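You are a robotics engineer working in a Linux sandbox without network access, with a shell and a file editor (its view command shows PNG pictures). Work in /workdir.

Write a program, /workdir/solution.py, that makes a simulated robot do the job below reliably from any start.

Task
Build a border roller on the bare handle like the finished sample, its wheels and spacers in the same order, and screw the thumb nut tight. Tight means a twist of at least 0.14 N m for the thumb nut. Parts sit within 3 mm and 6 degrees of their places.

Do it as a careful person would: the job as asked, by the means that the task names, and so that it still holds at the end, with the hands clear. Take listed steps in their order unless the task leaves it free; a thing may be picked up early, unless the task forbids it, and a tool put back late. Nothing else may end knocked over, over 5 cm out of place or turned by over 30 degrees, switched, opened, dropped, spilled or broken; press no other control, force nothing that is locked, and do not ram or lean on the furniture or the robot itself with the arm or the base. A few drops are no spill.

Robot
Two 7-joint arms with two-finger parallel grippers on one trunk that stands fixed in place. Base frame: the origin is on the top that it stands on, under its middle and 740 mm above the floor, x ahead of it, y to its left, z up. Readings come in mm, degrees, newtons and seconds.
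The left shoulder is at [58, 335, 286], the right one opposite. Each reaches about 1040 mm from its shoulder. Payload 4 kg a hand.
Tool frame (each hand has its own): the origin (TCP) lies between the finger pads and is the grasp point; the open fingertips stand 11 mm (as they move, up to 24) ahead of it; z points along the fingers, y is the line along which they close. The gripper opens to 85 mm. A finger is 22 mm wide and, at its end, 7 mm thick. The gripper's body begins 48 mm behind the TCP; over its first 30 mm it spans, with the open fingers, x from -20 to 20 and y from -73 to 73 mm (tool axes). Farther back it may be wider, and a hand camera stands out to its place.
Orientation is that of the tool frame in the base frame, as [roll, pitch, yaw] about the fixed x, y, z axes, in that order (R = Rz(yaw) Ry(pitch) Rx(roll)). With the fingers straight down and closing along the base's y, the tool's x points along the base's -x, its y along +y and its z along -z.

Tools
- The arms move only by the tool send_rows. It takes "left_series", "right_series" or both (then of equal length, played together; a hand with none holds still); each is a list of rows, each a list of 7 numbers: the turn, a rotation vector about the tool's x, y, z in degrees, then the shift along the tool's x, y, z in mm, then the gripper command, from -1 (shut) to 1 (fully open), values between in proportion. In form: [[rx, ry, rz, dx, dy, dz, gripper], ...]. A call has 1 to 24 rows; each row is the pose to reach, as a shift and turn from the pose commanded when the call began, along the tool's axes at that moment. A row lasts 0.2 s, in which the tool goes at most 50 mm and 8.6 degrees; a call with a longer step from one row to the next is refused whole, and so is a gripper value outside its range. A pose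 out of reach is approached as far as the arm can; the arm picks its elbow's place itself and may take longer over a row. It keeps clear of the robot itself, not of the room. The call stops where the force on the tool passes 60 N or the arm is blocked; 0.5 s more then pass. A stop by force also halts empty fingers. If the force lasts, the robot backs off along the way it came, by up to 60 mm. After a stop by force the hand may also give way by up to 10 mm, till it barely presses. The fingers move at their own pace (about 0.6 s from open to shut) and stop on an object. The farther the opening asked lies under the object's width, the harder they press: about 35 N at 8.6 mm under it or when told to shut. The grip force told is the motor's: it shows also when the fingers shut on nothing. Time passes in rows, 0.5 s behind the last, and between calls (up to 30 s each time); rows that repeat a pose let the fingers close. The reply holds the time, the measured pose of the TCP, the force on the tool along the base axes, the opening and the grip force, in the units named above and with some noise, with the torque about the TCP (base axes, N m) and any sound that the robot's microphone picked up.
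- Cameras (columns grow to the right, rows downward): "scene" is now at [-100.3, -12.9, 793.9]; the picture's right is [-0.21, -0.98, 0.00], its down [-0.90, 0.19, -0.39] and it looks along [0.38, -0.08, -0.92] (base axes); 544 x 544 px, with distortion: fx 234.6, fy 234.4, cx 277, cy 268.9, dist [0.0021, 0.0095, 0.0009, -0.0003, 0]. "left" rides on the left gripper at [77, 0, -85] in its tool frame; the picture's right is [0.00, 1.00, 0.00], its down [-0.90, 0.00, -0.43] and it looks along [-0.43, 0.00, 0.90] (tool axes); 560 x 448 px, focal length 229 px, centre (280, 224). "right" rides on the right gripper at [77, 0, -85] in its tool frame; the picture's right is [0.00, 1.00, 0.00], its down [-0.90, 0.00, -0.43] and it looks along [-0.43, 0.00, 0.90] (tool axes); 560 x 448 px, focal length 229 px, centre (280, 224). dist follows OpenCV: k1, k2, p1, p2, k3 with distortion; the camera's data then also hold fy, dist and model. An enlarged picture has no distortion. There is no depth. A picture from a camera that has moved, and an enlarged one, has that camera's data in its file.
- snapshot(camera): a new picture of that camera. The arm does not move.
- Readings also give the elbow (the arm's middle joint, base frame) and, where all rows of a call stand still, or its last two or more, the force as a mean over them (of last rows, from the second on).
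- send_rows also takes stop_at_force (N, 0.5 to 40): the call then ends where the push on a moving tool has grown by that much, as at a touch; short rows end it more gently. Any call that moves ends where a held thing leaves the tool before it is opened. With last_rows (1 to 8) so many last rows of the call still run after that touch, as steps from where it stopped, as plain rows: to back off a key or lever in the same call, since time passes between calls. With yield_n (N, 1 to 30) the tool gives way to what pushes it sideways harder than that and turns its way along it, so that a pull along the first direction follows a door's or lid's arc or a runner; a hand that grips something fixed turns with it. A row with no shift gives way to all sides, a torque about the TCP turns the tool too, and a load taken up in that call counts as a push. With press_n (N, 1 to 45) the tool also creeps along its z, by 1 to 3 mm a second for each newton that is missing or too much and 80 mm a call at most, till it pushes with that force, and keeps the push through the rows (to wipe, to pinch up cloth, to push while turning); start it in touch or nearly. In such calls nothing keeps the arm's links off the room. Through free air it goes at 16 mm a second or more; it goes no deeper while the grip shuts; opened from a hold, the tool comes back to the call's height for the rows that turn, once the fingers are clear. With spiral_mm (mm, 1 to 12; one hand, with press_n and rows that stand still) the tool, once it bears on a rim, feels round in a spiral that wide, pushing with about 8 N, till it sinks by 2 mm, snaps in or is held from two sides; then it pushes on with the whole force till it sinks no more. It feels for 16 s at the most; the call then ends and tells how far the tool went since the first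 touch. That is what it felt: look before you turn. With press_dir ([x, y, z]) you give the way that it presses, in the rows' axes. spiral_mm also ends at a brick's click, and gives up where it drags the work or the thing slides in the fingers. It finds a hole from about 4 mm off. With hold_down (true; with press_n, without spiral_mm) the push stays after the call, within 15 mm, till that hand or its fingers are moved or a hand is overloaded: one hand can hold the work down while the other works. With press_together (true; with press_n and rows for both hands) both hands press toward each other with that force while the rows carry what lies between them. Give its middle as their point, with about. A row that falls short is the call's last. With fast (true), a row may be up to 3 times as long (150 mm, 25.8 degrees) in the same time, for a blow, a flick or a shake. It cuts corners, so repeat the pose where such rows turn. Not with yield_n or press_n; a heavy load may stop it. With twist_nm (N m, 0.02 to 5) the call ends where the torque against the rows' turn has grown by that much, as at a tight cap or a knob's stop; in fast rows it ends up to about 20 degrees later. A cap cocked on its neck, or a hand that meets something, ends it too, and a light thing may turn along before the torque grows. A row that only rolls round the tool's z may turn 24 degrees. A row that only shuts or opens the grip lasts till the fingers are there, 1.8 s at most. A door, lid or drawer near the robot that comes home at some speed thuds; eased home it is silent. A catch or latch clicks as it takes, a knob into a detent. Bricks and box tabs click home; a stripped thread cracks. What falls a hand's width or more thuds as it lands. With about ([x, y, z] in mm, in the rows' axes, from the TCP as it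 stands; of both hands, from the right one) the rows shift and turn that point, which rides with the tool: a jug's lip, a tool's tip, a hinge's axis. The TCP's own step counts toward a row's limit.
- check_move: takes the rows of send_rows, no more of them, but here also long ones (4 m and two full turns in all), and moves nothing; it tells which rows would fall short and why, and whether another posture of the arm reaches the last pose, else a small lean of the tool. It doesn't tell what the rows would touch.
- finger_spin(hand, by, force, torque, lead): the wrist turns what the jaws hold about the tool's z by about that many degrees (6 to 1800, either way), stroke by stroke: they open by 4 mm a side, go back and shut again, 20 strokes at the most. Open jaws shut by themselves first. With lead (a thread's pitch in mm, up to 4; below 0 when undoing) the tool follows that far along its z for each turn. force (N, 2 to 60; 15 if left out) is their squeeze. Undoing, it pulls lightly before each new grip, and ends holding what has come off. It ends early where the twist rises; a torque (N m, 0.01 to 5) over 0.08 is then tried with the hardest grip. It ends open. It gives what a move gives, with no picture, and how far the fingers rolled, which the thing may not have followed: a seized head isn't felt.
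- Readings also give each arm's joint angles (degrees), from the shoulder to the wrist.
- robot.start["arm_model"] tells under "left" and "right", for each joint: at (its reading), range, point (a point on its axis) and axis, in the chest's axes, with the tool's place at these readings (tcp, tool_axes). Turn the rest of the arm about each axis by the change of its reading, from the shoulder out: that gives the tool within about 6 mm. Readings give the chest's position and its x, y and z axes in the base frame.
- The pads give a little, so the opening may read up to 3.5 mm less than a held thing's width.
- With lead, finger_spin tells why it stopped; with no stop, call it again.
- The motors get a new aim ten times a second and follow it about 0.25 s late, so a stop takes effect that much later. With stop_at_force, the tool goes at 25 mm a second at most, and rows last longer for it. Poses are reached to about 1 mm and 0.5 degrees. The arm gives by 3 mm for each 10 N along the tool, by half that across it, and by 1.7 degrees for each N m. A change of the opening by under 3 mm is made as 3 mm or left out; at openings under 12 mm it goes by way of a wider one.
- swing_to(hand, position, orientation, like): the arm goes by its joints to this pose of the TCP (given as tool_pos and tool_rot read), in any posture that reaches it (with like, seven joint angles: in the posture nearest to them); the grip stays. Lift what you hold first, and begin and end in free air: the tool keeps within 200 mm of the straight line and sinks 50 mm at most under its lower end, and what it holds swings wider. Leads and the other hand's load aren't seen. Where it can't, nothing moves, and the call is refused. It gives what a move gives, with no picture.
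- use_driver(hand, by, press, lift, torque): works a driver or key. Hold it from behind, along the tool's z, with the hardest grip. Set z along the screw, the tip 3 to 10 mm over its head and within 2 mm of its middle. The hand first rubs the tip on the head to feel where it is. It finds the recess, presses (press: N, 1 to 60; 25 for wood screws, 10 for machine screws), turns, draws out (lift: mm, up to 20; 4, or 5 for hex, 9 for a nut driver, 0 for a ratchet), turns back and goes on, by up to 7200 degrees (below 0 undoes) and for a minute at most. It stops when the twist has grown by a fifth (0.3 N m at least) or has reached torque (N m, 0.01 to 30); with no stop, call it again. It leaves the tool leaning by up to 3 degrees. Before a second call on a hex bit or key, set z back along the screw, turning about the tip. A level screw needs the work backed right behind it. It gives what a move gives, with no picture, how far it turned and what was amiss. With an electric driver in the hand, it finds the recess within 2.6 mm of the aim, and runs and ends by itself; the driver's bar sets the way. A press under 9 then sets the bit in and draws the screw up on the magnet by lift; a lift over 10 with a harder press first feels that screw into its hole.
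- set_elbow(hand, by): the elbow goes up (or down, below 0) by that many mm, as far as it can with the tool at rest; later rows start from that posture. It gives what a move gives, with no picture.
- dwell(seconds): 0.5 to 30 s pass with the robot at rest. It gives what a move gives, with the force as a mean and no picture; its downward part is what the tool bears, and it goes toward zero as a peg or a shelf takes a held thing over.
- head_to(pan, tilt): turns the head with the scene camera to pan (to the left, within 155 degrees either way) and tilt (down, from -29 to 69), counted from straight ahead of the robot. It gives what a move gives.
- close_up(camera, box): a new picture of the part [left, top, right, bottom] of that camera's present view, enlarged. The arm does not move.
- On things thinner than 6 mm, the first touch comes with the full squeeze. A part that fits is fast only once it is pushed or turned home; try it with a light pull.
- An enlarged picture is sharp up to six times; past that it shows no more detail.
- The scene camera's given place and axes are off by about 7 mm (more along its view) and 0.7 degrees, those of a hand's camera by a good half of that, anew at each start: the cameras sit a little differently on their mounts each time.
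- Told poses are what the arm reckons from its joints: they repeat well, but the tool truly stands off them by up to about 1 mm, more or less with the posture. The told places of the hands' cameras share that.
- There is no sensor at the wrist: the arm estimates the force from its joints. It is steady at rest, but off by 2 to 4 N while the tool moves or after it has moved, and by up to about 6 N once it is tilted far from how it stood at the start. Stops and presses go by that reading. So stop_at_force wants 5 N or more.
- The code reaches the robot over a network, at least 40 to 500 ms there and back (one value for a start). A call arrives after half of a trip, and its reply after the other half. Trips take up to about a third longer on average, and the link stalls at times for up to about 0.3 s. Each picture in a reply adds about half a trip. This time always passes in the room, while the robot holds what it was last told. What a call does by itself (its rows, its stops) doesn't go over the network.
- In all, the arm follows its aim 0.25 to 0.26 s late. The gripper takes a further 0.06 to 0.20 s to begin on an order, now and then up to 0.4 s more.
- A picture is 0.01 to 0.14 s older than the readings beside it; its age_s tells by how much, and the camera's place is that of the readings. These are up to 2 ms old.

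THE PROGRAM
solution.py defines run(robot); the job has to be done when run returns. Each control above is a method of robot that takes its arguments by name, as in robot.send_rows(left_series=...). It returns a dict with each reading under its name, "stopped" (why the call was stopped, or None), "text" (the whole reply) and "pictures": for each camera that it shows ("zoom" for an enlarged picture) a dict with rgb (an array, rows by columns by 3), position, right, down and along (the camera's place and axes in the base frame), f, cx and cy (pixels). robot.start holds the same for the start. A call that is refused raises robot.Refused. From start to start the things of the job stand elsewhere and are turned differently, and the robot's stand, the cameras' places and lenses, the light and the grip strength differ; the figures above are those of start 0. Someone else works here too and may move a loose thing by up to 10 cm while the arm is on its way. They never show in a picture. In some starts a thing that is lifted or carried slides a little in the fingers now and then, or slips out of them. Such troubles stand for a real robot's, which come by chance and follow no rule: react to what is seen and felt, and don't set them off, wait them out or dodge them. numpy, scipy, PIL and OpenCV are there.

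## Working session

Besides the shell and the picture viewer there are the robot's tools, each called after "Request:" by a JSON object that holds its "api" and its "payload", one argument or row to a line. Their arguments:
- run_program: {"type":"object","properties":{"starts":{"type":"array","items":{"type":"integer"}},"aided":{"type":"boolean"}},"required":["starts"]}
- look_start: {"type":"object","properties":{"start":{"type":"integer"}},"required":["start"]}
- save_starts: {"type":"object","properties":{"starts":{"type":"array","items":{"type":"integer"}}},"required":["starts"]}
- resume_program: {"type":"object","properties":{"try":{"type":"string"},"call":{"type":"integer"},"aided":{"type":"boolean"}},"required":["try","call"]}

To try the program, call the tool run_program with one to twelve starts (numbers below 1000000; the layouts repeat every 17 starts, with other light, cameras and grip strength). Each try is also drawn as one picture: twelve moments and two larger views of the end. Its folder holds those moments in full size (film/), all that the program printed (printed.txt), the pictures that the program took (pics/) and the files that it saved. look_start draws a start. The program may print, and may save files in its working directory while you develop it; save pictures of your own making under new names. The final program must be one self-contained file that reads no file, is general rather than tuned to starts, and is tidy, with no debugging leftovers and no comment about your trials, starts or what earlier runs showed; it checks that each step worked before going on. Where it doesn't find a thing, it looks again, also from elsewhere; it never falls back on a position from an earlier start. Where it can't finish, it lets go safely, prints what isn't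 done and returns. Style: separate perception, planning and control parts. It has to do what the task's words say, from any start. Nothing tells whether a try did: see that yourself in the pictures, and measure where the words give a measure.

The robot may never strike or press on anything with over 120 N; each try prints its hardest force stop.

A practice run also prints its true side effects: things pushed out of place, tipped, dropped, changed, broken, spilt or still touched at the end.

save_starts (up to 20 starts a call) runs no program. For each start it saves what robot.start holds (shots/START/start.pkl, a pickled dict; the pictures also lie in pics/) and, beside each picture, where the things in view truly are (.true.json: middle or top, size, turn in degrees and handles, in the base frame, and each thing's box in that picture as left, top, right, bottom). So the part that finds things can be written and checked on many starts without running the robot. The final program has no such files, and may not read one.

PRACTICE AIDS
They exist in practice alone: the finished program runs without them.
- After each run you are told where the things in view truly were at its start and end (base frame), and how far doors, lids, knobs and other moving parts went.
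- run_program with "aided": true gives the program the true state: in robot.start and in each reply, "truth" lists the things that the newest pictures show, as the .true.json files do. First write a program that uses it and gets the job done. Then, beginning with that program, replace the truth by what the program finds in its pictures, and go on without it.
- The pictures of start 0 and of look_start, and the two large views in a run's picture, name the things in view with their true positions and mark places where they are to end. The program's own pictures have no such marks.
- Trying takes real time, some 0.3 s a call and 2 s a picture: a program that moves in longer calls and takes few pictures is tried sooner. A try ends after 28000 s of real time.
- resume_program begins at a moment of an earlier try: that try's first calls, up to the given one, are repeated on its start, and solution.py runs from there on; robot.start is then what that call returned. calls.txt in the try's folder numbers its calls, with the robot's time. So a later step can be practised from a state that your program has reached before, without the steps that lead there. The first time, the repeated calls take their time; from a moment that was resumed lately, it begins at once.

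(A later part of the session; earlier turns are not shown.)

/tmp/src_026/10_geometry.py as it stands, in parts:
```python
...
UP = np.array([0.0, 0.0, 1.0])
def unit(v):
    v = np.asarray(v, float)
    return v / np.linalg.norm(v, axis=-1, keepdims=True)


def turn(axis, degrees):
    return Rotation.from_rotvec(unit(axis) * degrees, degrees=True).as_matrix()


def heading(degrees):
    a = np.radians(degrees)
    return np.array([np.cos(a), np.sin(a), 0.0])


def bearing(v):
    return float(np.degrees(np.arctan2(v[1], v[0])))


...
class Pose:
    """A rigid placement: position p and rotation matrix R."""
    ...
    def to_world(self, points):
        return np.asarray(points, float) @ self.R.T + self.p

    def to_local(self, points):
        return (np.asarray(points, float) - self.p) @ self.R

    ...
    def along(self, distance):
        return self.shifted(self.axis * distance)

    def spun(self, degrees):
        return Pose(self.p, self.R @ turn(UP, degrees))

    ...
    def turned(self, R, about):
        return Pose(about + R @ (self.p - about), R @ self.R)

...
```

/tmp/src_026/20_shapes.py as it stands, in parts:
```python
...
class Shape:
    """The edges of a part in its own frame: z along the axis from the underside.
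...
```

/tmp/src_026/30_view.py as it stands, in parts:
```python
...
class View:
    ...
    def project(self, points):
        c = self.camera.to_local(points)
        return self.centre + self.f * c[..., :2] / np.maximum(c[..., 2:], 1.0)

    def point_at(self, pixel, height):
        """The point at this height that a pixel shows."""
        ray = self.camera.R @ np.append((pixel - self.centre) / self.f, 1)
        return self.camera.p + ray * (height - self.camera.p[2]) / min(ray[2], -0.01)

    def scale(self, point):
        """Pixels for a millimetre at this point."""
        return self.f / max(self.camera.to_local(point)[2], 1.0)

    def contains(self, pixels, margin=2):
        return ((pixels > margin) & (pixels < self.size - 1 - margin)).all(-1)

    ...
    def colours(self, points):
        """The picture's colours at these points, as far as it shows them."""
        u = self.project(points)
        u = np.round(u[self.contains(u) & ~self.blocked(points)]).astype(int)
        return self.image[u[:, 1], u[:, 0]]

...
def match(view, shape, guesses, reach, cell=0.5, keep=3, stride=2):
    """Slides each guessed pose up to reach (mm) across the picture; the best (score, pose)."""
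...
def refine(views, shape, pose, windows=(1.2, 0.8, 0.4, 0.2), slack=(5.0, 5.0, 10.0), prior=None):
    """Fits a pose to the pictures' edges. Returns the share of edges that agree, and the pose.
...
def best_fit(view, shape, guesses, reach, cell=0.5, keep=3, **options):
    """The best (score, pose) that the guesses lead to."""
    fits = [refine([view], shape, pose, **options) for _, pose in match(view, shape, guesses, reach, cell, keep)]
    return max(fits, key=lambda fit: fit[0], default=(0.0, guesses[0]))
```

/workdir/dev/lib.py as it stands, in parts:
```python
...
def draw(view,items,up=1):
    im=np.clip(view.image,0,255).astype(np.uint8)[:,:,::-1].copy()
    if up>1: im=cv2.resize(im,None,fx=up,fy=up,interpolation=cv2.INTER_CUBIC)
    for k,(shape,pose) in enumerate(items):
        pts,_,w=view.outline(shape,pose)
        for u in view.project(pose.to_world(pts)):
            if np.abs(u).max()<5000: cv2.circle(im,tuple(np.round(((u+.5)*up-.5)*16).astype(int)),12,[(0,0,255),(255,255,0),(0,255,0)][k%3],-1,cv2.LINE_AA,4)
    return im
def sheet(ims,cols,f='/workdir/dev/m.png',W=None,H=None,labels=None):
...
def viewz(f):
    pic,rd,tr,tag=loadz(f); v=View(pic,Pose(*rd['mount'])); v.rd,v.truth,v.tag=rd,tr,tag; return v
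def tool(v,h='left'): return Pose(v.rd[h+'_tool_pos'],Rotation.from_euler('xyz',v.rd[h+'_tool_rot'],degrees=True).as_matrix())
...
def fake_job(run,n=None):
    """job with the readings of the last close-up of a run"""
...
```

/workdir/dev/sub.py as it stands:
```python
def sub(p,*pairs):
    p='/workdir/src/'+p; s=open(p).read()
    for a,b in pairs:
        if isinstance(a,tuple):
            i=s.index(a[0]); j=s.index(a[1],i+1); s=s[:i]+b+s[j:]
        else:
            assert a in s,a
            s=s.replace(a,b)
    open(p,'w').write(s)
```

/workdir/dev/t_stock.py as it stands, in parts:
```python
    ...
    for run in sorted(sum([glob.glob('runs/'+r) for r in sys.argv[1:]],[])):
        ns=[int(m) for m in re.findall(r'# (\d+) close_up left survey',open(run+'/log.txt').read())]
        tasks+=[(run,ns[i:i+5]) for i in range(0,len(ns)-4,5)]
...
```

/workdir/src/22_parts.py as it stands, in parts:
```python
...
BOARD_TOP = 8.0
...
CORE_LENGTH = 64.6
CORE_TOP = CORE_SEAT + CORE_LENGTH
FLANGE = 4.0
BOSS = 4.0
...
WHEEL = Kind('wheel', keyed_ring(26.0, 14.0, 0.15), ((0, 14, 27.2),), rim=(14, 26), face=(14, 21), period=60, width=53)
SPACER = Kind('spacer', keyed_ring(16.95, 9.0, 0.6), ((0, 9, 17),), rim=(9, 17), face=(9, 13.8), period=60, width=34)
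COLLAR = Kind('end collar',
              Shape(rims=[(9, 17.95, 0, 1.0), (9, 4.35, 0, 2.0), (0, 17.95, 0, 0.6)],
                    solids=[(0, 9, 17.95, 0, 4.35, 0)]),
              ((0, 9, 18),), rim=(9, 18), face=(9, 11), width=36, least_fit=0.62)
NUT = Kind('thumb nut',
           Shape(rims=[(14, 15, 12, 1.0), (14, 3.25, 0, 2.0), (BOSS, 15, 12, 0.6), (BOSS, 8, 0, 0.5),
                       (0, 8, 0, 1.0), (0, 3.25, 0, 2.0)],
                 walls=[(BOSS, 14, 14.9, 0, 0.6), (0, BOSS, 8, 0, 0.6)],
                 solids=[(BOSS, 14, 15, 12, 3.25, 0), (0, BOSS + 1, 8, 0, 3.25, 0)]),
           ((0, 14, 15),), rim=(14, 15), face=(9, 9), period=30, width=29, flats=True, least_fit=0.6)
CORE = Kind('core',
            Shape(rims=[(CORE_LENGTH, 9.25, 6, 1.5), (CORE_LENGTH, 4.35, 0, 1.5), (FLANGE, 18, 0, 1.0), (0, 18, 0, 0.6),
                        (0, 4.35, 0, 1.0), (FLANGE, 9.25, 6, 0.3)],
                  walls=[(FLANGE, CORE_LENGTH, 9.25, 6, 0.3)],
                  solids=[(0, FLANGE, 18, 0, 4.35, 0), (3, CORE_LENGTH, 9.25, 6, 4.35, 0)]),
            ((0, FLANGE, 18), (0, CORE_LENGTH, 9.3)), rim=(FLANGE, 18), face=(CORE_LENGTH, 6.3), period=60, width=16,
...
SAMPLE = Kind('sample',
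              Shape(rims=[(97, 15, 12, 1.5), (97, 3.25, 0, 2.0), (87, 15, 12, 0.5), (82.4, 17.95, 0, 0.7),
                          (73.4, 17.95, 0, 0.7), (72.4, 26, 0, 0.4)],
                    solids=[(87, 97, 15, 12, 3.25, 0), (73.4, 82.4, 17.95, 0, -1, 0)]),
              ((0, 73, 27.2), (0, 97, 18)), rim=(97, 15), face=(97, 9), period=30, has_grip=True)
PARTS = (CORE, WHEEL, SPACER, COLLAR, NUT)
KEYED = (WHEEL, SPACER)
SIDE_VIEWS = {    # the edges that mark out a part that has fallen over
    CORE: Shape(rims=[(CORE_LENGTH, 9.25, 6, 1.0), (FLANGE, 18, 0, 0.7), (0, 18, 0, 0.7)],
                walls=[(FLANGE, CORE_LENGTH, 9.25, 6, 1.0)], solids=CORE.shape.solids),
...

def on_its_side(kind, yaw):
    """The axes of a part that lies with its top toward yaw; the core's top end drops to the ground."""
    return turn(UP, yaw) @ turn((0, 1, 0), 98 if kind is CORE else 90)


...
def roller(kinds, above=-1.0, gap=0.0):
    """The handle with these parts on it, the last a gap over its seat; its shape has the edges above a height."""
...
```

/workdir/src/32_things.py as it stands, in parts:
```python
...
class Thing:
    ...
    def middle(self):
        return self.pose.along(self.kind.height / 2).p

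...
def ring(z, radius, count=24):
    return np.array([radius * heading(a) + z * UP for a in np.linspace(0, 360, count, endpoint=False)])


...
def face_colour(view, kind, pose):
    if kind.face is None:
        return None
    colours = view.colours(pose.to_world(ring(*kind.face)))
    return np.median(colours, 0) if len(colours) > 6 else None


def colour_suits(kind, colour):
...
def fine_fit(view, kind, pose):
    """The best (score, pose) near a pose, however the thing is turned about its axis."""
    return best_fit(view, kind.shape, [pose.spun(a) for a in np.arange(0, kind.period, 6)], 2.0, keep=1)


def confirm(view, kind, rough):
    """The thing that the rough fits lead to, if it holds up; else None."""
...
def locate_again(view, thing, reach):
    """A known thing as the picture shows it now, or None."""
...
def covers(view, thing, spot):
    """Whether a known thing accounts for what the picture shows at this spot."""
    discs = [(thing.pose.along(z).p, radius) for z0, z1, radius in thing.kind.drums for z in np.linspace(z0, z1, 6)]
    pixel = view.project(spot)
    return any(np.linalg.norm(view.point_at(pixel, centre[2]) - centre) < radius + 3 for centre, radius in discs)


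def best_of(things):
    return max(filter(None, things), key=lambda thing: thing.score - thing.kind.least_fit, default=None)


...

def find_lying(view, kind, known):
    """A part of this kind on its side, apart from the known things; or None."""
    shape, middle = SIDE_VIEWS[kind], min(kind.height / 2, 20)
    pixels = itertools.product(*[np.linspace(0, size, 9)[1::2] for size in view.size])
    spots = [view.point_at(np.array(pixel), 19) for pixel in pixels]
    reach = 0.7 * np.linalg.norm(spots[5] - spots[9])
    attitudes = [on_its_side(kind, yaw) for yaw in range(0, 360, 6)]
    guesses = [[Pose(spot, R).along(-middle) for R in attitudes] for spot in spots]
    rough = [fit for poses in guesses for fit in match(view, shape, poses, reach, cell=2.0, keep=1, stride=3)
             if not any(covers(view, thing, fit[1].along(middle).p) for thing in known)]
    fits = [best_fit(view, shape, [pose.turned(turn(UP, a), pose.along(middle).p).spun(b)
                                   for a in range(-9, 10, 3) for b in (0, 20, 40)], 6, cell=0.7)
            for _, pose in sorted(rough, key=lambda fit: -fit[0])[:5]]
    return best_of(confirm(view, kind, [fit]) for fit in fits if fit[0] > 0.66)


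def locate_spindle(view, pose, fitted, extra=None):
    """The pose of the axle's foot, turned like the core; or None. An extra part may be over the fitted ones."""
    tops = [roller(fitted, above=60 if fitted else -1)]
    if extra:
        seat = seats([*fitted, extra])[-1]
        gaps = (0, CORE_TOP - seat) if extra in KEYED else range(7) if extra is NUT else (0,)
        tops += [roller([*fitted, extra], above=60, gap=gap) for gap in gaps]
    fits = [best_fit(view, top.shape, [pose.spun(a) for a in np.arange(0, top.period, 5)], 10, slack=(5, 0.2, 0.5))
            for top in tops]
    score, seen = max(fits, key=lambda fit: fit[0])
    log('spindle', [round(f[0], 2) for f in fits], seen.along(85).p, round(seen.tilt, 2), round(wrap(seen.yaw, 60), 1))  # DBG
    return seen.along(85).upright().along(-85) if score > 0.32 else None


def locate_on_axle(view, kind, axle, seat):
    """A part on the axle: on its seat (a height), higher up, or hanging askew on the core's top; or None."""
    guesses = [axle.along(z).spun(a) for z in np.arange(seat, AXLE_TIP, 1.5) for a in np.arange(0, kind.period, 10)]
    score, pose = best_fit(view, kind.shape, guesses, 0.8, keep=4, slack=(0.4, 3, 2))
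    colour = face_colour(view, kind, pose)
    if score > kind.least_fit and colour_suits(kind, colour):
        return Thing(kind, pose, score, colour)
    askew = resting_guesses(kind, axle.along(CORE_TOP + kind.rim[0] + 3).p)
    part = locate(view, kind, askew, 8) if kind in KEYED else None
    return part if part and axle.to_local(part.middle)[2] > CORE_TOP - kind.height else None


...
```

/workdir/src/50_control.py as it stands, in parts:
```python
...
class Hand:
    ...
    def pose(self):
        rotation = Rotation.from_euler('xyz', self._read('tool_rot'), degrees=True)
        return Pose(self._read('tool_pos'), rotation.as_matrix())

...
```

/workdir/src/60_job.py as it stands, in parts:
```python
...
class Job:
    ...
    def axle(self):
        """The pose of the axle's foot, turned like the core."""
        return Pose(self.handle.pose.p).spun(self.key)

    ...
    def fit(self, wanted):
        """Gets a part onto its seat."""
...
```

View /workdir/dev/m.png

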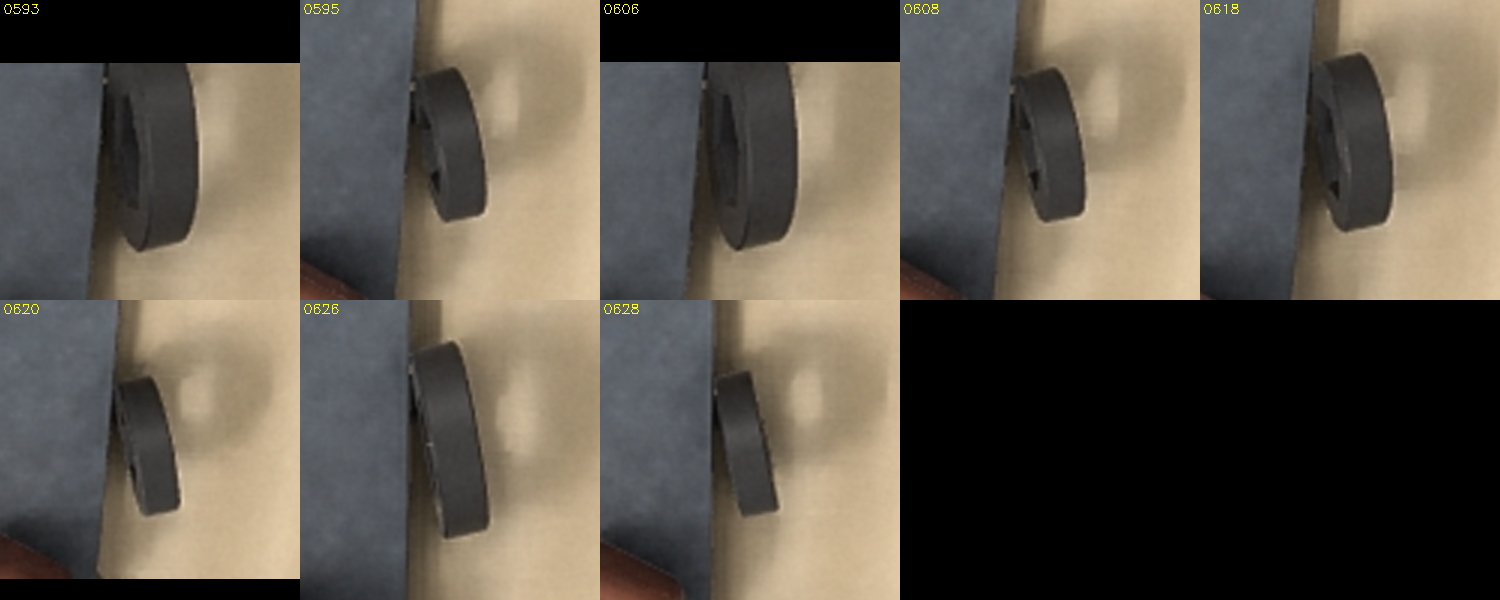

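```bash
cd /workdir; cat > /tmp/e2.py <<'E'
import sys; sys.path.insert(0,'/workdir/dev')
from sub import sub
sub('22_parts.py',
(('SIDE_VIEWS = {','def on_its_side'),'''

def ring_on_edge(kind):
    """The outer edges of a ring."""
    radius, height = kind.rim[1], kind.height
    return Shape(rims=[(height - 0.3, radius, 0, 1.0), (0.3, radius, 0, 1.0)], walls=[(0, height, radius, 0, 4.0)],
                 solids=[(0.3, height - 0.3, radius, 0, -1, 0)])


SIDE_VIEWS = {    # the edges that mark out a part that has fallen over
    CORE: Shape(rims=[(CORE_LENGTH, 9.25, 6, 1.0), (FLANGE, 18, 0, 0.7), (0, 18, 0, 0.7)],
                walls=[(FLANGE, CORE_LENGTH, 9.25, 6, 1.0)], solids=CORE.shape.solids),
    NUT: Shape(rims=[(14, 15, 12, 1.0), (BOSS, 15, 12, 0.6), (0, 8, 0, 1.5)],
               walls=[(BOSS, 14, 15, 0, 4.0), (0, BOSS, 8, 0, 4.0)], solids=NUT.shape.solids),
    **{kind: ring_on_edge(kind) for kind in (WHEEL, SPACER, COLLAR)}}


'''))
sub('32_things.py',
(('    askew = resting_guesses','    return part if part and axle'),'''    if kind not in KEYED:
        return None
    askew = [Pose(axle.along(CORE_TOP + rise).p, turn(heading(a), tilt)).along(-kind.height / 2).spun(spin)
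             for rise in (1, 5) for tilt in (10, 20, 30) for a in range(0, 360, 30) for spin in range(0, 60, 15)]
    part = confirm(view, kind, match(view, kind.shape, askew, 7, cell=0.7, keep=6))
'''))
E
python3 /tmp/e2.py; cat > /tmp/n5.py <<'E'
exec(open('/workdir/dev/lib.py').read())
def log(*a): pass
for z in ('0313','0356','0399'):
    v=viewz(f'runs/027_start15/z{z}.pkl'); axle=Pose([326.83,128.55,8]).spun(-6.5); v.blockers=[(roller([CORE]).shape,axle)]
    t=time.time(); s=locate_on_axle(v,WHEEL,axle,12.6); print(s and (s.score,s.middle,s.pose.tilt),time.time()-t)
old=Thing(roller([CORE]),Pose([327,128,8]).spun(-74))
for f in sorted(glob.glob('runs/027_start15/z*.pkl')):
    v=viewz(f)
    if v.tag=='survey' and 175<int(f[-8:-4])<330 and v.contains(v.project(old.pose.p),10):
        s=locate_again(v,old,12); print(f[-8:-4],s and (round(s.score,2),s.pose.p,round(s.pose.yaw)))
E
python3 /tmp/n5.py; cat > /tmp/n6.py <<'E'
exec(open('/workdir/dev/lib.py').read())
j,vs=fake_job('027_start13')
P=np.array([208,63,17.])
for v in vs[-45:]:
    if v.tag=='survey' and v.contains(v.project(P),10):
        v.board=j.board; t=time.time()
        s=find_lying(v,SPACER,[]); 
        g=[Pose(P,on_its_side(SPACER,y)).along(-4.5) for y in range(0,360,6)]
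        sc,p=best_fit(v,SIDE_VIEWS[SPACER],g,6,cell=0.7)
        sc2,p2=fine_fit(v,SPACER,p)
        print(s and (round(s.score,2),s.middle,round(s.pose.tilt),round(bearing(s.pose.axis)),s.colour),'| direct',round(sc,2),round(sc2,2),p2.along(4.5).p,round(p2.tilt),face_colour(v,SPACER,p2),round(time.time()-t,1))
E
python3 /tmp/n6.py
```

```text
(0.7268641145526946, array([325.81, 131.06,  83.49]), 27.49903403725093) 1.6205365657806396
(0.7217538354056567, array([325.6 , 131.33,  83.49]), 27.53622455233342) 1.5892524719238281
(0.7362638602835148, array([325.71, 131.07,  83.69]), 27.537760714568815) 1.6129748821258545
0179 (0.38, array([326.64, 128.08,   8.  ]), -74)
0189 (0.39, array([326.5, 128.3,   8. ]), -74)
0199 None
0201 (0.5, array([326.33, 128.25,   8.  ]), -74)
0211 None
0213 (0.5, array([326.48, 128.08,   8.  ]), -74)
0224 (0.4, array([326.88, 128.18,   8.  ]), -74)
0234 None
0236 (0.5, array([326.5 , 128.14,   8.  ]), -74)
0242 None
0244 (0.42, array([326.57, 128.62,   8.  ]), -74)
0254 (0.39, array([326.72, 128.38,   8.  ]), -74)
0264 (0.4, array([326.61, 128.06,   8.  ]), -74)
0274 None
0276 (0.5, array([326.66, 128.07,   8.  ]), -74)
0286 (0.4, array([327.  , 128.34,   8.  ]), -74)
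0296 (0.39, array([326.64, 128.2 ,   8.  ]), -74)
0306 None
0308 (0.51, array([326.37, 128.22,   8.  ]), -74)
0319 (0.39, array([326.74, 128.03,   8.  ]), -74)
0329 None
(0.72, array([206.96,  61.79,  16.12]), 91, 148, array([58.5, 54. , 48. ], dtype=float32)) | direct 0.75 0.72 [206.84  62.07  14.95] 91 [58.5 54.  48. ] 0.9
None | direct 0.72 0.7 [207.83  61.34  15.33] 92 [61.5 58.5 56. ] 0.8
(0.74, array([207.63,  61.15,  19.66]), 90, 147, array([63.5, 60.5, 54.5], dtype=float32)) | direct 0.71 0.63 [207.36  61.61  17.16] 90 [61. 58. 54.] 0.8
None | direct 0.68 0.57 [207.44  61.05  15.39] 88 [62.5 59.5 56.5] 0.8
(0.72, array([207.34,  61.86,  15.99]), 91, 148, array([62. , 58.5, 52. ], dtype=float32)) | direct 0.72 0.73 [207.18  62.21  14.63] 91 [62. 59. 51.] 0.8
None | direct 0.72 0.66 [207.63  60.63  16.28] 89 [68.5 65.5 64.5] 0.8
None | direct 0.68 0.66 [207.41  61.01  15.56] 91 [63. 59. 57.] 0.8
None | direct 0.72 0.74 [207.25  61.1   15.6 ] 92 [91.5 82.  69. ] 0.8
(0.74, array([207.72,  61.76,  18.92]), 91, 147, array([58., 55., 49.], dtype=float32)) | direct 0.67 0.74 [207.27  61.87  17.25] 91 [58. 55. 49.] 0.8
None | direct 0.69 0.54 [207.53  61.3   15.47] 88 [61. 57. 54.] 0.8
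None | direct 0.72 0.76 [207.34  61.43  17.63] 91 [60. 55. 50.] 0.8
None | direct 0.68 0.68 [207.42  62.64  14.48] 90 [62.  55.  47.5] 0.9
(0.71, array([207.12,  61.96,  15.62]), 91, 147, array([59. , 55. , 49.5], dtype=float32)) | direct 0.71 0.6 [207.06  61.61  15.42] 88 [59. 55. 54.] 0.9
None | direct 0.71 0.63 [207.87  60.72  15.92] 88 [64.5 59.5 54.5] 0.8
None | direct 0.68 0.65 [206.98  60.72  15.72] 90 [67.5 65.  61. ] 0.8
None | direct 0.71 0.74 [207.29  60.64  15.43] 91 [88. 78. 65.] 0.8
```

```bash
cd /workdir; cat > /tmp/n7.py <<'E'
exec(open('/workdir/dev/lib.py').read())
import re,multiprocessing as mp
def log(*a): pass
K={'core':CORE,'wheel':WHEEL,'spacer':SPACER,'end collar':COLLAR,'thumb nut':NUT,'sample':SAMPLE,'handle':roller([])}
def one(run):
    j,vs=fake_job(run); txt=open(f'runs/{run}/log.txt').read()
    st=txt.split('stock \n')[1].split('\n#')[0]
    known=[]
    for n,p,t,y in re.findall(r'   ([a-z ]+) [\d.]+ \[(.*?)\] t(\d+) y(-?\d+)',st):
        k=K[n]; known.append(Thing(k,Pose(np.array(p.split(),float)).spun(float(y)).along(-k.height/2)))
    out=[]
    for v in [v for v in vs if v.tag=='survey'][:5]:
        v.camera=v.told@j.hand.mount; v.board=j.board
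        for kind in (WHEEL,SPACER,COLLAR):
            s=find_lying(v,kind,known)
            if s: out.append((f'{run} {kind.name} {s.score:.2f} {s.middle.round()} {s.pose.tilt:.0f}',draw(v,[(kind.shape,s.pose)])))
    return out
with mp.Pool(2) as p: R=sum(p.map(one,[r[5:] for r in sorted(glob.glob('runs/026_*')+glob.glob('runs/027_*'))]),[])
for l,_ in R: print(l)
if R: sheet([i for _,i in R][:16],4,W=400,H=320,labels=[l for l,_ in R])
E
time python3 /tmp/n7.py
```

```text
026_start113 spacer 0.60 [ -48. -120.   19.] 95
026_start113 end collar 0.80 [ -48. -119.   19.] 93
real	1m59.163s
user	3m30.737s
sys	0m2.788s
```

View /workdir/dev/m.png

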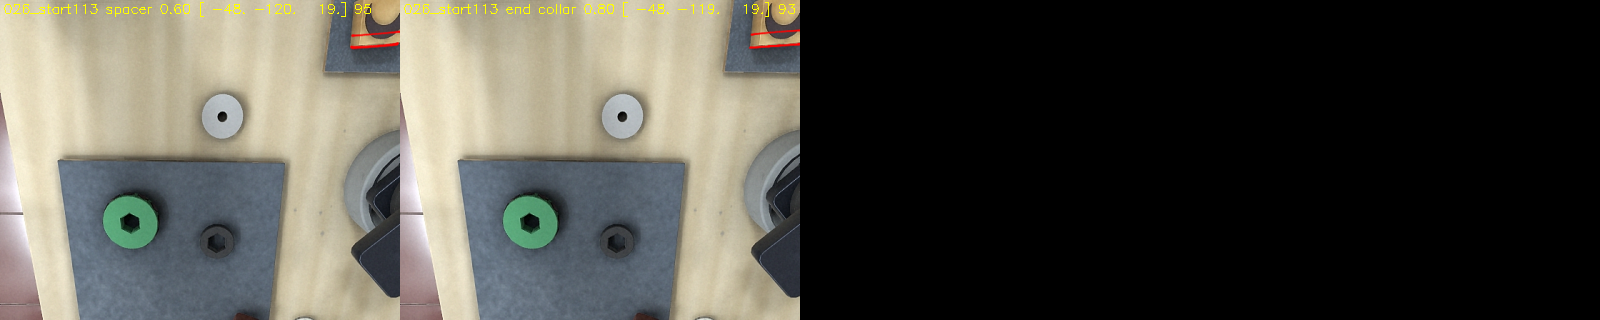

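```bash
cd /workdir; cat > /tmp/e3.py <<'E'
import sys; sys.path.insert(0,'/workdir/dev')
from sub import sub
sub('32_things.py',
(('def find_lying','def locate_spindle'),'''def find_lying(view, kind, known):
    """A part of this kind on its side, well inside the picture and apart from the known things; or None."""
    shape, middle = SIDE_VIEWS[kind], min(kind.height / 2, 20)

    def in_question(pose):
        centre = pose.along(middle).p
        return (view.contains(view.project(centre), kind.rim[1] * view.scale(centre))
                and not any(covers(view, thing, centre) for thing in known))

    pixels = itertools.product(*[np.linspace(0, size, 9)[1::2] for size in view.size])
    spots = [view.point_at(np.array(pixel), kind.rim[1] + BOARD_TOP / 2) for pixel in pixels]
    reach = 0.7 * np.linalg.norm(spots[5] - spots[9])
    attitudes = [on_its_side(kind, yaw) for yaw in range(0, 360, 6)]
    guesses = [[Pose(spot, R).along(-middle) for R in attitudes] for spot in spots]
    rough = [fit for poses in guesses for fit in match(view, shape, poses, reach, cell=2.0, keep=1, stride=3)
             if in_question(fit[1])]
    fits = [best_fit(view, shape, [pose.turned(turn(UP, a), pose.along(middle).p).spun(b)
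                                   for a in range(-9, 10, 3) for b in (0, 20, 40)], 6, cell=0.7)
            for _, pose in sorted(rough, key=lambda fit: -fit[0])[:5]]
    return best_of(confirm(view, kind, [fit]) for fit in fits if fit[0] > 0.66)


'''))
E
python3 /tmp/e3.py; sed -i 's/view.point_at(np.array(pixel), kind.rim\[1\] + BOARD_TOP \/ 2)/view.point_at(np.array(pixel), 19 if kind is CORE else kind.rim[1] + BOARD_TOP \/ 2)/' src/32_things.py; cat > /tmp/n8.py <<'E'
exec(open('/workdir/dev/lib.py').read())
import re,multiprocessing as mp
def log(*a): pass
K={'core':CORE,'wheel':WHEEL,'spacer':SPACER,'end collar':COLLAR,'thumb nut':NUT,'sample':SAMPLE,'handle':roller([CORE,WHEEL,SPACER,WHEEL])}
def one(a):
    run,ids,st=a
    j,_=None,None
    l=[l for l in open(f'runs/{run}/log.txt') if l.startswith('board')][0].replace('[',' ').replace(']',' ').split()
    board=Pose([float(x) for x in l[1:4]]).spun(float(l[4]))
    known=[]
    for n,p,t,y in re.findall(r'   ([a-z ]+) [\d.]+ \[(.*?)\] t(\d+) y(-?\d+)',st):
        k=K[n]; known.append(Thing(k,Pose(np.array(p.split(),float)).spun(float(y)).along(-k.height/2)))
    out=[]
    for i in ids:
        v=viewz(f'runs/{run}/z{int(i):04d}.pkl'); v.board=board
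        for kind in (WHEEL,SPACER,COLLAR):
            s=find_lying(v,kind,known)
            if s: out.append((f'{run[4:]} {i} {kind.name} {s.score:.2f} {s.middle.round()} {s.pose.tilt:.0f}',draw(v,[(kind.shape,s.pose)])))
    return out
T=[]
for run in sorted(glob.glob('runs/027_*')+glob.glob('runs/022_*')):
    parts=open(f'{run}/log.txt').read().split('stock \n'); seen=set()
    for k in range(len(parts)-1,1,-1):
        ids=re.findall(r'# (\d+) close_up left survey',parts[k-1])[-5:]
        key=tuple((tool(viewz(f'{run}/z{int(ids[-1]):04d}.pkl')).p[:2]/20).round())
        if key not in seen: seen.add(key); T.append((run[5:],ids,parts[k].split('\n#')[0]))
print(len(T))
with mp.Pool(2) as p: R=sum(p.map(one,T),[])
for l,_ in R: print(l)
if R: sheet([i for _,i in R][:16],4,W=400,H=320,labels=[l for l,_ in R])
E
time python3 /tmp/n8.py
```

```text
28
start11 400 spacer 0.84 [572. 325.  22.] 91
start11 400 end collar 0.91 [552. 345.  21.] 91
start22 244 wheel 0.84 [423. 265.  31.] 87
start22 244 spacer 0.83 [439. 276.  20.] 89
start22 244 end collar 0.93 [437. 274.  23.] 89
start22 250 spacer 0.65 [ -82. -155.   21.] 90
start22 232 spacer 0.78 [516. 310.  23.] 88
start22 232 end collar 0.90 [536. 289.  22.] 91
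start6 516 spacer 0.92 [468. 307.  21.] 91
start6 522 spacer 0.63 [ -48. -117.   22.] 91
start6 504 spacer 0.79 [555. 344.  23.] 91
start6 504 end collar 0.96 [556. 343.  22.] 90
start11 319 spacer 0.82 [576. 321.  22.] 92
start11 319 end collar 0.89 [577. 320.  22.] 92
start13 624 wheel 0.60 [471. 290.  31.] 89
start13 624 spacer 0.91 [446. 282.  21.] 91
start13 624 end collar 0.94 [468. 303.  22.] 88
start13 628 spacer 0.74 [206.  59.  19.] 92
start13 630 end collar 0.75 [ -48. -121.   25.] 90
start13 618 spacer 0.70 [207.  61.  17.] 92
start13 568 wheel 0.81 [532. 304.  31.] 92
start13 568 spacer 0.79 [552. 343.  23.] 90
start13 574 spacer 0.71 [207.  62.  17.] 91
start15 423 spacer 0.90 [461. 305.  21.] 92
start27 265 spacer 0.82 [549. 276.  23.] 91
start27 265 end collar 0.92 [541. 285.  22.] 90
real	2m37.099s
user	4m31.810s
sys	0m1.597s
```

View /workdir/dev/m.png

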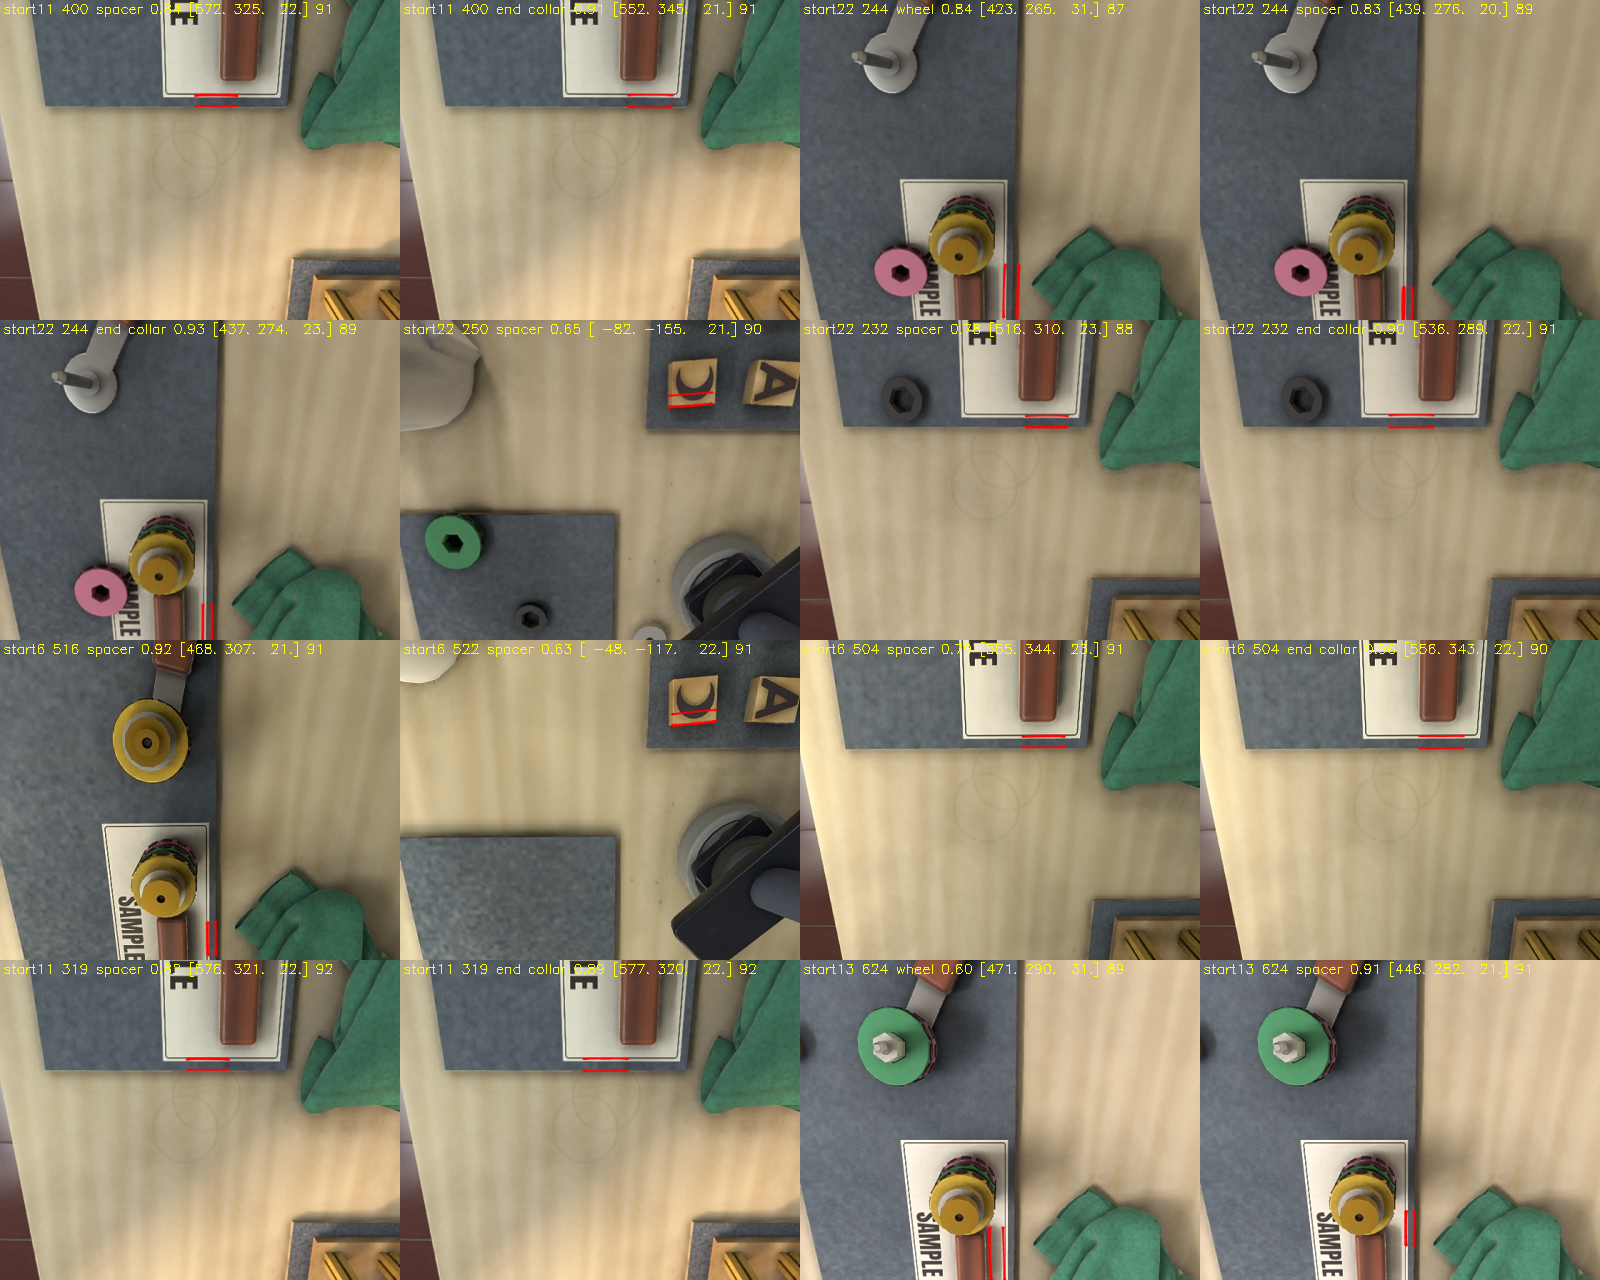

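```bash
cd /workdir; cat > /tmp/n9.py <<'E'
exec(open('/workdir/dev/lib.py').read())
def log(*a): pass
C=[('027_start11',400),('022_start22',244),('022_start22',250),('022_start22',232),('022_start6',516),('022_start6',522),('022_start6',504),('027_start13',624),('027_start13',630),('027_start13',568),('027_start27',265),('027_start13',628),('027_start13',618),('027_start13',574),('027_start13',593),('027_start13',606),('027_start13',620)]
for run,i in C:
    f=f'runs/{run}/z{i:04d}.pkl'
    if not os.path.exists(f): continue
    v=viewz(f); sample=[t for t in v.truth if 'sample' in t['name']]
    for kind in (WHEEL,SPACER,COLLAR):
        s=find_lying(v,kind,[])
        if not s: continue
        r,h=kind.rim[1],kind.height
        walls=Shape(rims=[(0,0.01,0,0.0)],walls=[(0,h,r,0,1.0)])
        sc=refine([v],walls,s.pose,windows=(0.8,),slack=(0.01,0.01,0.01))[0]
        col=v.colours(s.pose.to_world(ring(h/2,r*0.8)))
        d=s.pose.to_local(v.camera.p)
        print(run,i,kind.name,round(s.score,2),s.middle.round(),'walls',round(sc,2),'off',round(np.degrees(np.arcsin(abs(unit(d)[2])))),'suit',round(np.mean([colour_suits(kind,c) for c in col]),2),'spread',np.round(np.std(col,0).max()/col.mean(),2))
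E
python3 /tmp/n9.py
```

```text
022_start22 244 wheel 0.84 [423. 265.  31.] walls 0.04 off 2 suit 0.0 spread 0.07
022_start22 244 spacer 0.83 [439. 276.  20.] walls 0.02 off 4 suit 1.0 spread 0.07
022_start22 244 end collar 0.93 [437. 274.  23.] walls 0.04 off 0 suit 1.0 spread 0.07
022_start22 250 spacer 0.65 [ -82. -155.   21.] walls 0.43 off 1 suit 0.25 spread 0.4
022_start22 232 spacer 0.78 [516. 310.  23.] walls 0.05 off 1 suit 1.0 spread 0.04
022_start22 232 end collar 0.9 [536. 289.  22.] walls 0.06 off 1 suit 1.0 spread 0.08
022_start6 516 spacer 0.92 [468. 307.  21.] walls 0.04 off 1 suit 1.0 spread 0.07
022_start6 522 spacer 0.63 [ -48. -117.   22.] walls 0.87 off 1 suit 0.21 spread 0.42
022_start6 504 spacer 0.79 [555. 344.  23.] walls 0.12 off 1 suit 1.0 spread 0.04
022_start6 504 end collar 0.96 [556. 343.  22.] walls 0.05 off 1 suit 1.0 spread 0.05
027_start13 624 wheel 0.6 [471. 290.  31.] walls 0.06 off 0 suit 0.08 spread 0.05
027_start13 624 spacer 0.91 [446. 282.  21.] walls 0.02 off 1 suit 1.0 spread 0.03
027_start13 624 end collar 0.94 [468. 303.  22.] walls 0.04 off 1 suit 1.0 spread 0.06
027_start13 630 end collar 0.75 [ -48. -121.   25.] walls 0.77 off 1 suit 0.42 spread 0.39
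027_start13 568 wheel 0.81 [532. 304.  31.] walls 0.43 off 3 suit 1.0 spread 0.03
027_start13 568 spacer 0.79 [552. 343.  23.] walls 0.07 off 2 suit 1.0 spread 0.03
027_start27 265 spacer 0.82 [549. 276.  23.] walls 0.05 off 1 suit 1.0 spread 0.06
027_start27 265 end collar 0.92 [541. 285.  22.] walls 0.05 off 1 suit 1.0 spread 0.05
027_start13 618 spacer 0.7 [207.  61.  17.] walls 0.83 off 12 suit 1.0 spread 0.17
027_start13 574 spacer 0.71 [207.  62.  17.] walls 0.85 off 11 suit 1.0 spread 0.14
```

```bash
cd /workdir; cat > /tmp/e4.py <<'E'
import sys; sys.path.insert(0,'/workdir/dev')
from sub import sub
sub('22_parts.py',('KEYED = (WHEEL, SPACER)\n','KEYED = (WHEEL, SPACER)\nRINGS = (*KEYED, COLLAR)\n'),('for kind in (WHEEL, SPACER, COLLAR)}}','for kind in RINGS}}'),
('walls=[(0, height, radius, 0, 4.0)]','walls=[(0, height, radius, 0, 6.0)]'))
sub('32_things.py',
('''        centre = pose.along(middle).p
        return (view.contains(view.project(centre), kind.rim[1] * view.scale(centre))
''','''        centre = pose.along(middle).p
        edge_on = abs(unit(view.camera.p - centre) @ pose.axis) < 0.13    # any two lines would pass for a ring
        return (view.contains(view.project(centre), kind.rim[1] * view.scale(centre))
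                and not (edge_on and kind in RINGS)
'''),
('''    return best_of(confirm(view, kind, [fit]) for fit in fits if fit[0] > 0.66)
''','''    found = [confirm(view, kind, [fit]) for fit in fits if fit[0] > 0.66]
    return best_of(thing for thing in found if thing and in_question(thing.pose))
'''),
('19 if kind is CORE else kind.rim[1] + BOARD_TOP / 2','kind.rim[1] + 3'))
E
python3 /tmp/e4.py; time python3 /tmp/n8.py; python3 /tmp/n6.py | cut -c1-100
```

```text
28
start13 618 spacer 0.71 [207.  62.  16.] 92
start13 608 spacer 0.67 [207.  62.  16.] 90
start13 574 spacer 0.72 [207.  62.  16.] 91
(0.72, array([206.93,  61.85,  16.1 ]), 91, 148, array([58.5, 53.5, 49. ], dtype=float32)) | direct 
None | direct 0.74 0.59 [207.9   61.25  15.23] 88 [61.  56.5 53.5] 0.6
None | direct 0.7 0.63 [207.36  61.61  17.14] 90 [61. 58. 54.] 0.7
None | direct 0.71 0.67 [207.34  62.04  13.99] 91 [64.5 59.  56.5] 0.7
(0.72, array([207.32,  61.89,  15.99]), 91, 148, array([62. , 58.5, 52. ], dtype=float32)) | direct 
None | direct 0.74 0.66 [207.75  60.9   15.75] 89 [68.5 65.5 64.5] 0.7
None | direct 0.7 0.65 [207.38  61.02  14.79] 91 [63.5 59.5 57. ] 0.7
None | direct 0.73 0.75 [206.99  60.66  15.01] 92 [96. 86. 71.] 0.7
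None | direct 0.67 0.74 [207.27  61.87  17.25] 91 [58. 55. 49.] 0.7
None | direct 0.71 0.54 [207.58  61.5   14.94] 88 [62.5 58.  54. ] 0.7
None | direct 0.72 0.74 [207.33  61.4   17.68] 91 [59.5 56.  50. ] 0.7
(0.56, array([207.3 ,  60.69,  16.92]), 88, -31, array([65. , 61. , 55.5], dtype=float32)) | direct 
(0.71, array([207.39,  61.72,  15.84]), 92, 147, array([58., 55., 51.], dtype=float32)) | direct 0.7
None | direct 0.73 0.64 [208.03  61.09  15.36] 88 [69.5 66.  58.5] 0.7
None | direct 0.69 0.66 [206.17  60.29  14.77] 92 [64.5 63.  61. ] 0.8
None | direct 0.72 0.74 [207.48  60.92  14.62] 92 [89.  79.5 66.5] 0.8
real	2m0.235s
user	3m27.602s
sys	0m1.031s
```

```bash
cd /workdir; cat dev/flip.py; grep -n "def grasps" -A24 src/45_plans.py
```

```text
# practice only: turns the nut over first, to try the recovery
def _flip(self):
    hand=self.hand; nut=self.loose_part(Thing(NUT,None))
    g0=globals()['grasps']
    def g(thing,floor):
        fr=[(0,thing.pose.along(3).spun(a)) for a in np.arange(0,360,30)+15-90]
        return pinches(fr,(47,),29,11,floor)
    globals()['grasps']=g
    try: self.pick(nut)
    finally: globals()['grasps']=g0
    spots=[(c,p) for c,p in part_places(self.board,hand.load,hand.pose.p,bulk(self.things()),hand.linkage.shoulder) if p.tilt>80]
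    places=[]
    for c,p in spots:
        mid=p.along(7).p; q=p.turned(turn(np.cross(UP,p.axis),24),mid).shifted(14*UP); places.append((c,q))
    t=self.put_down(places); log('FLIPPED',t.pose.tilt)
    hand.rise(); self.take_stock(self.overviews())
def _build(self):
    self.persist(self.study)
    self.persist(_flip,self)
    if SHORT:
        self.persist(self.fetch,Thing(NUT,None)); log('FETCHED'); self.look_in_hand(); return
    while self.to_fit:
        self.persist(self.tighten if self.to_fit[0].kind is NUT else self.fit, self.to_fit[0])
        self.to_fit.pop(0)
Job.build=_build
SHORT=True
81:def grasps(thing, floor):
82-    """The ways to take a thing; one that has fallen over is taken as nearly from its top as can be."""
83-    kind, pose = thing.kind, thing.pose
84-    leans = (0, 10, -10, 20, -20, 28, -28)
85-    if kind.has_grip:
86-        frames = [((x - 63) / 10, (pose @ Pose((x, 0, 2))).spun(a)) for x in (63, 75, 90) for a in (0, 180)]
87-        return pinches(frames, leans, kind.width, 16, floor)
88-    if pose.lying:
89-        base, span = Pose(pose.along(max(kind.height - 18, kind.height / 2)).p - 7 * UP), 12
90-        spins = bearing(pose.axis) + np.array([0, 180])
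91-    else:
92-        foot = {CORE: kind.height - 26, WHEEL: 3.0, NUT: 3.0}.get(kind, -1.0)
93-        base, span = thing.head_up.along(foot), kind.height - foot
94-        spins = np.arange(0, 360, kind.period) + kind.period / 2 - 90 if kind.flats else np.arange(0, 360, 15)
95-    frames = [(0, base.spun(a)) for a in spins]
96-    if pose.tilt < 45:
97-        return pinches(frames, leans, kind.width, span, floor)
98-    return [replace(option, cost=option.cost + angle_between(-option.pose.axis, pose.axis) / 2)
99-            for option in pinches(frames, range(-50, 51, 10), kind.width, span, floor)]
100-
101-
102-def holds(handle, floor):
103-    """The ways to hold the handle by the end of its grip, leaning away from the axle."""
104-    return [option for side in (1, -1) for option in pinches(
105-        [((125 - x) / 30, (handle.pose @ Pose((x, 0, 4))).spun(90 - 90 * side)) for x in (125, 110, 95)],
```

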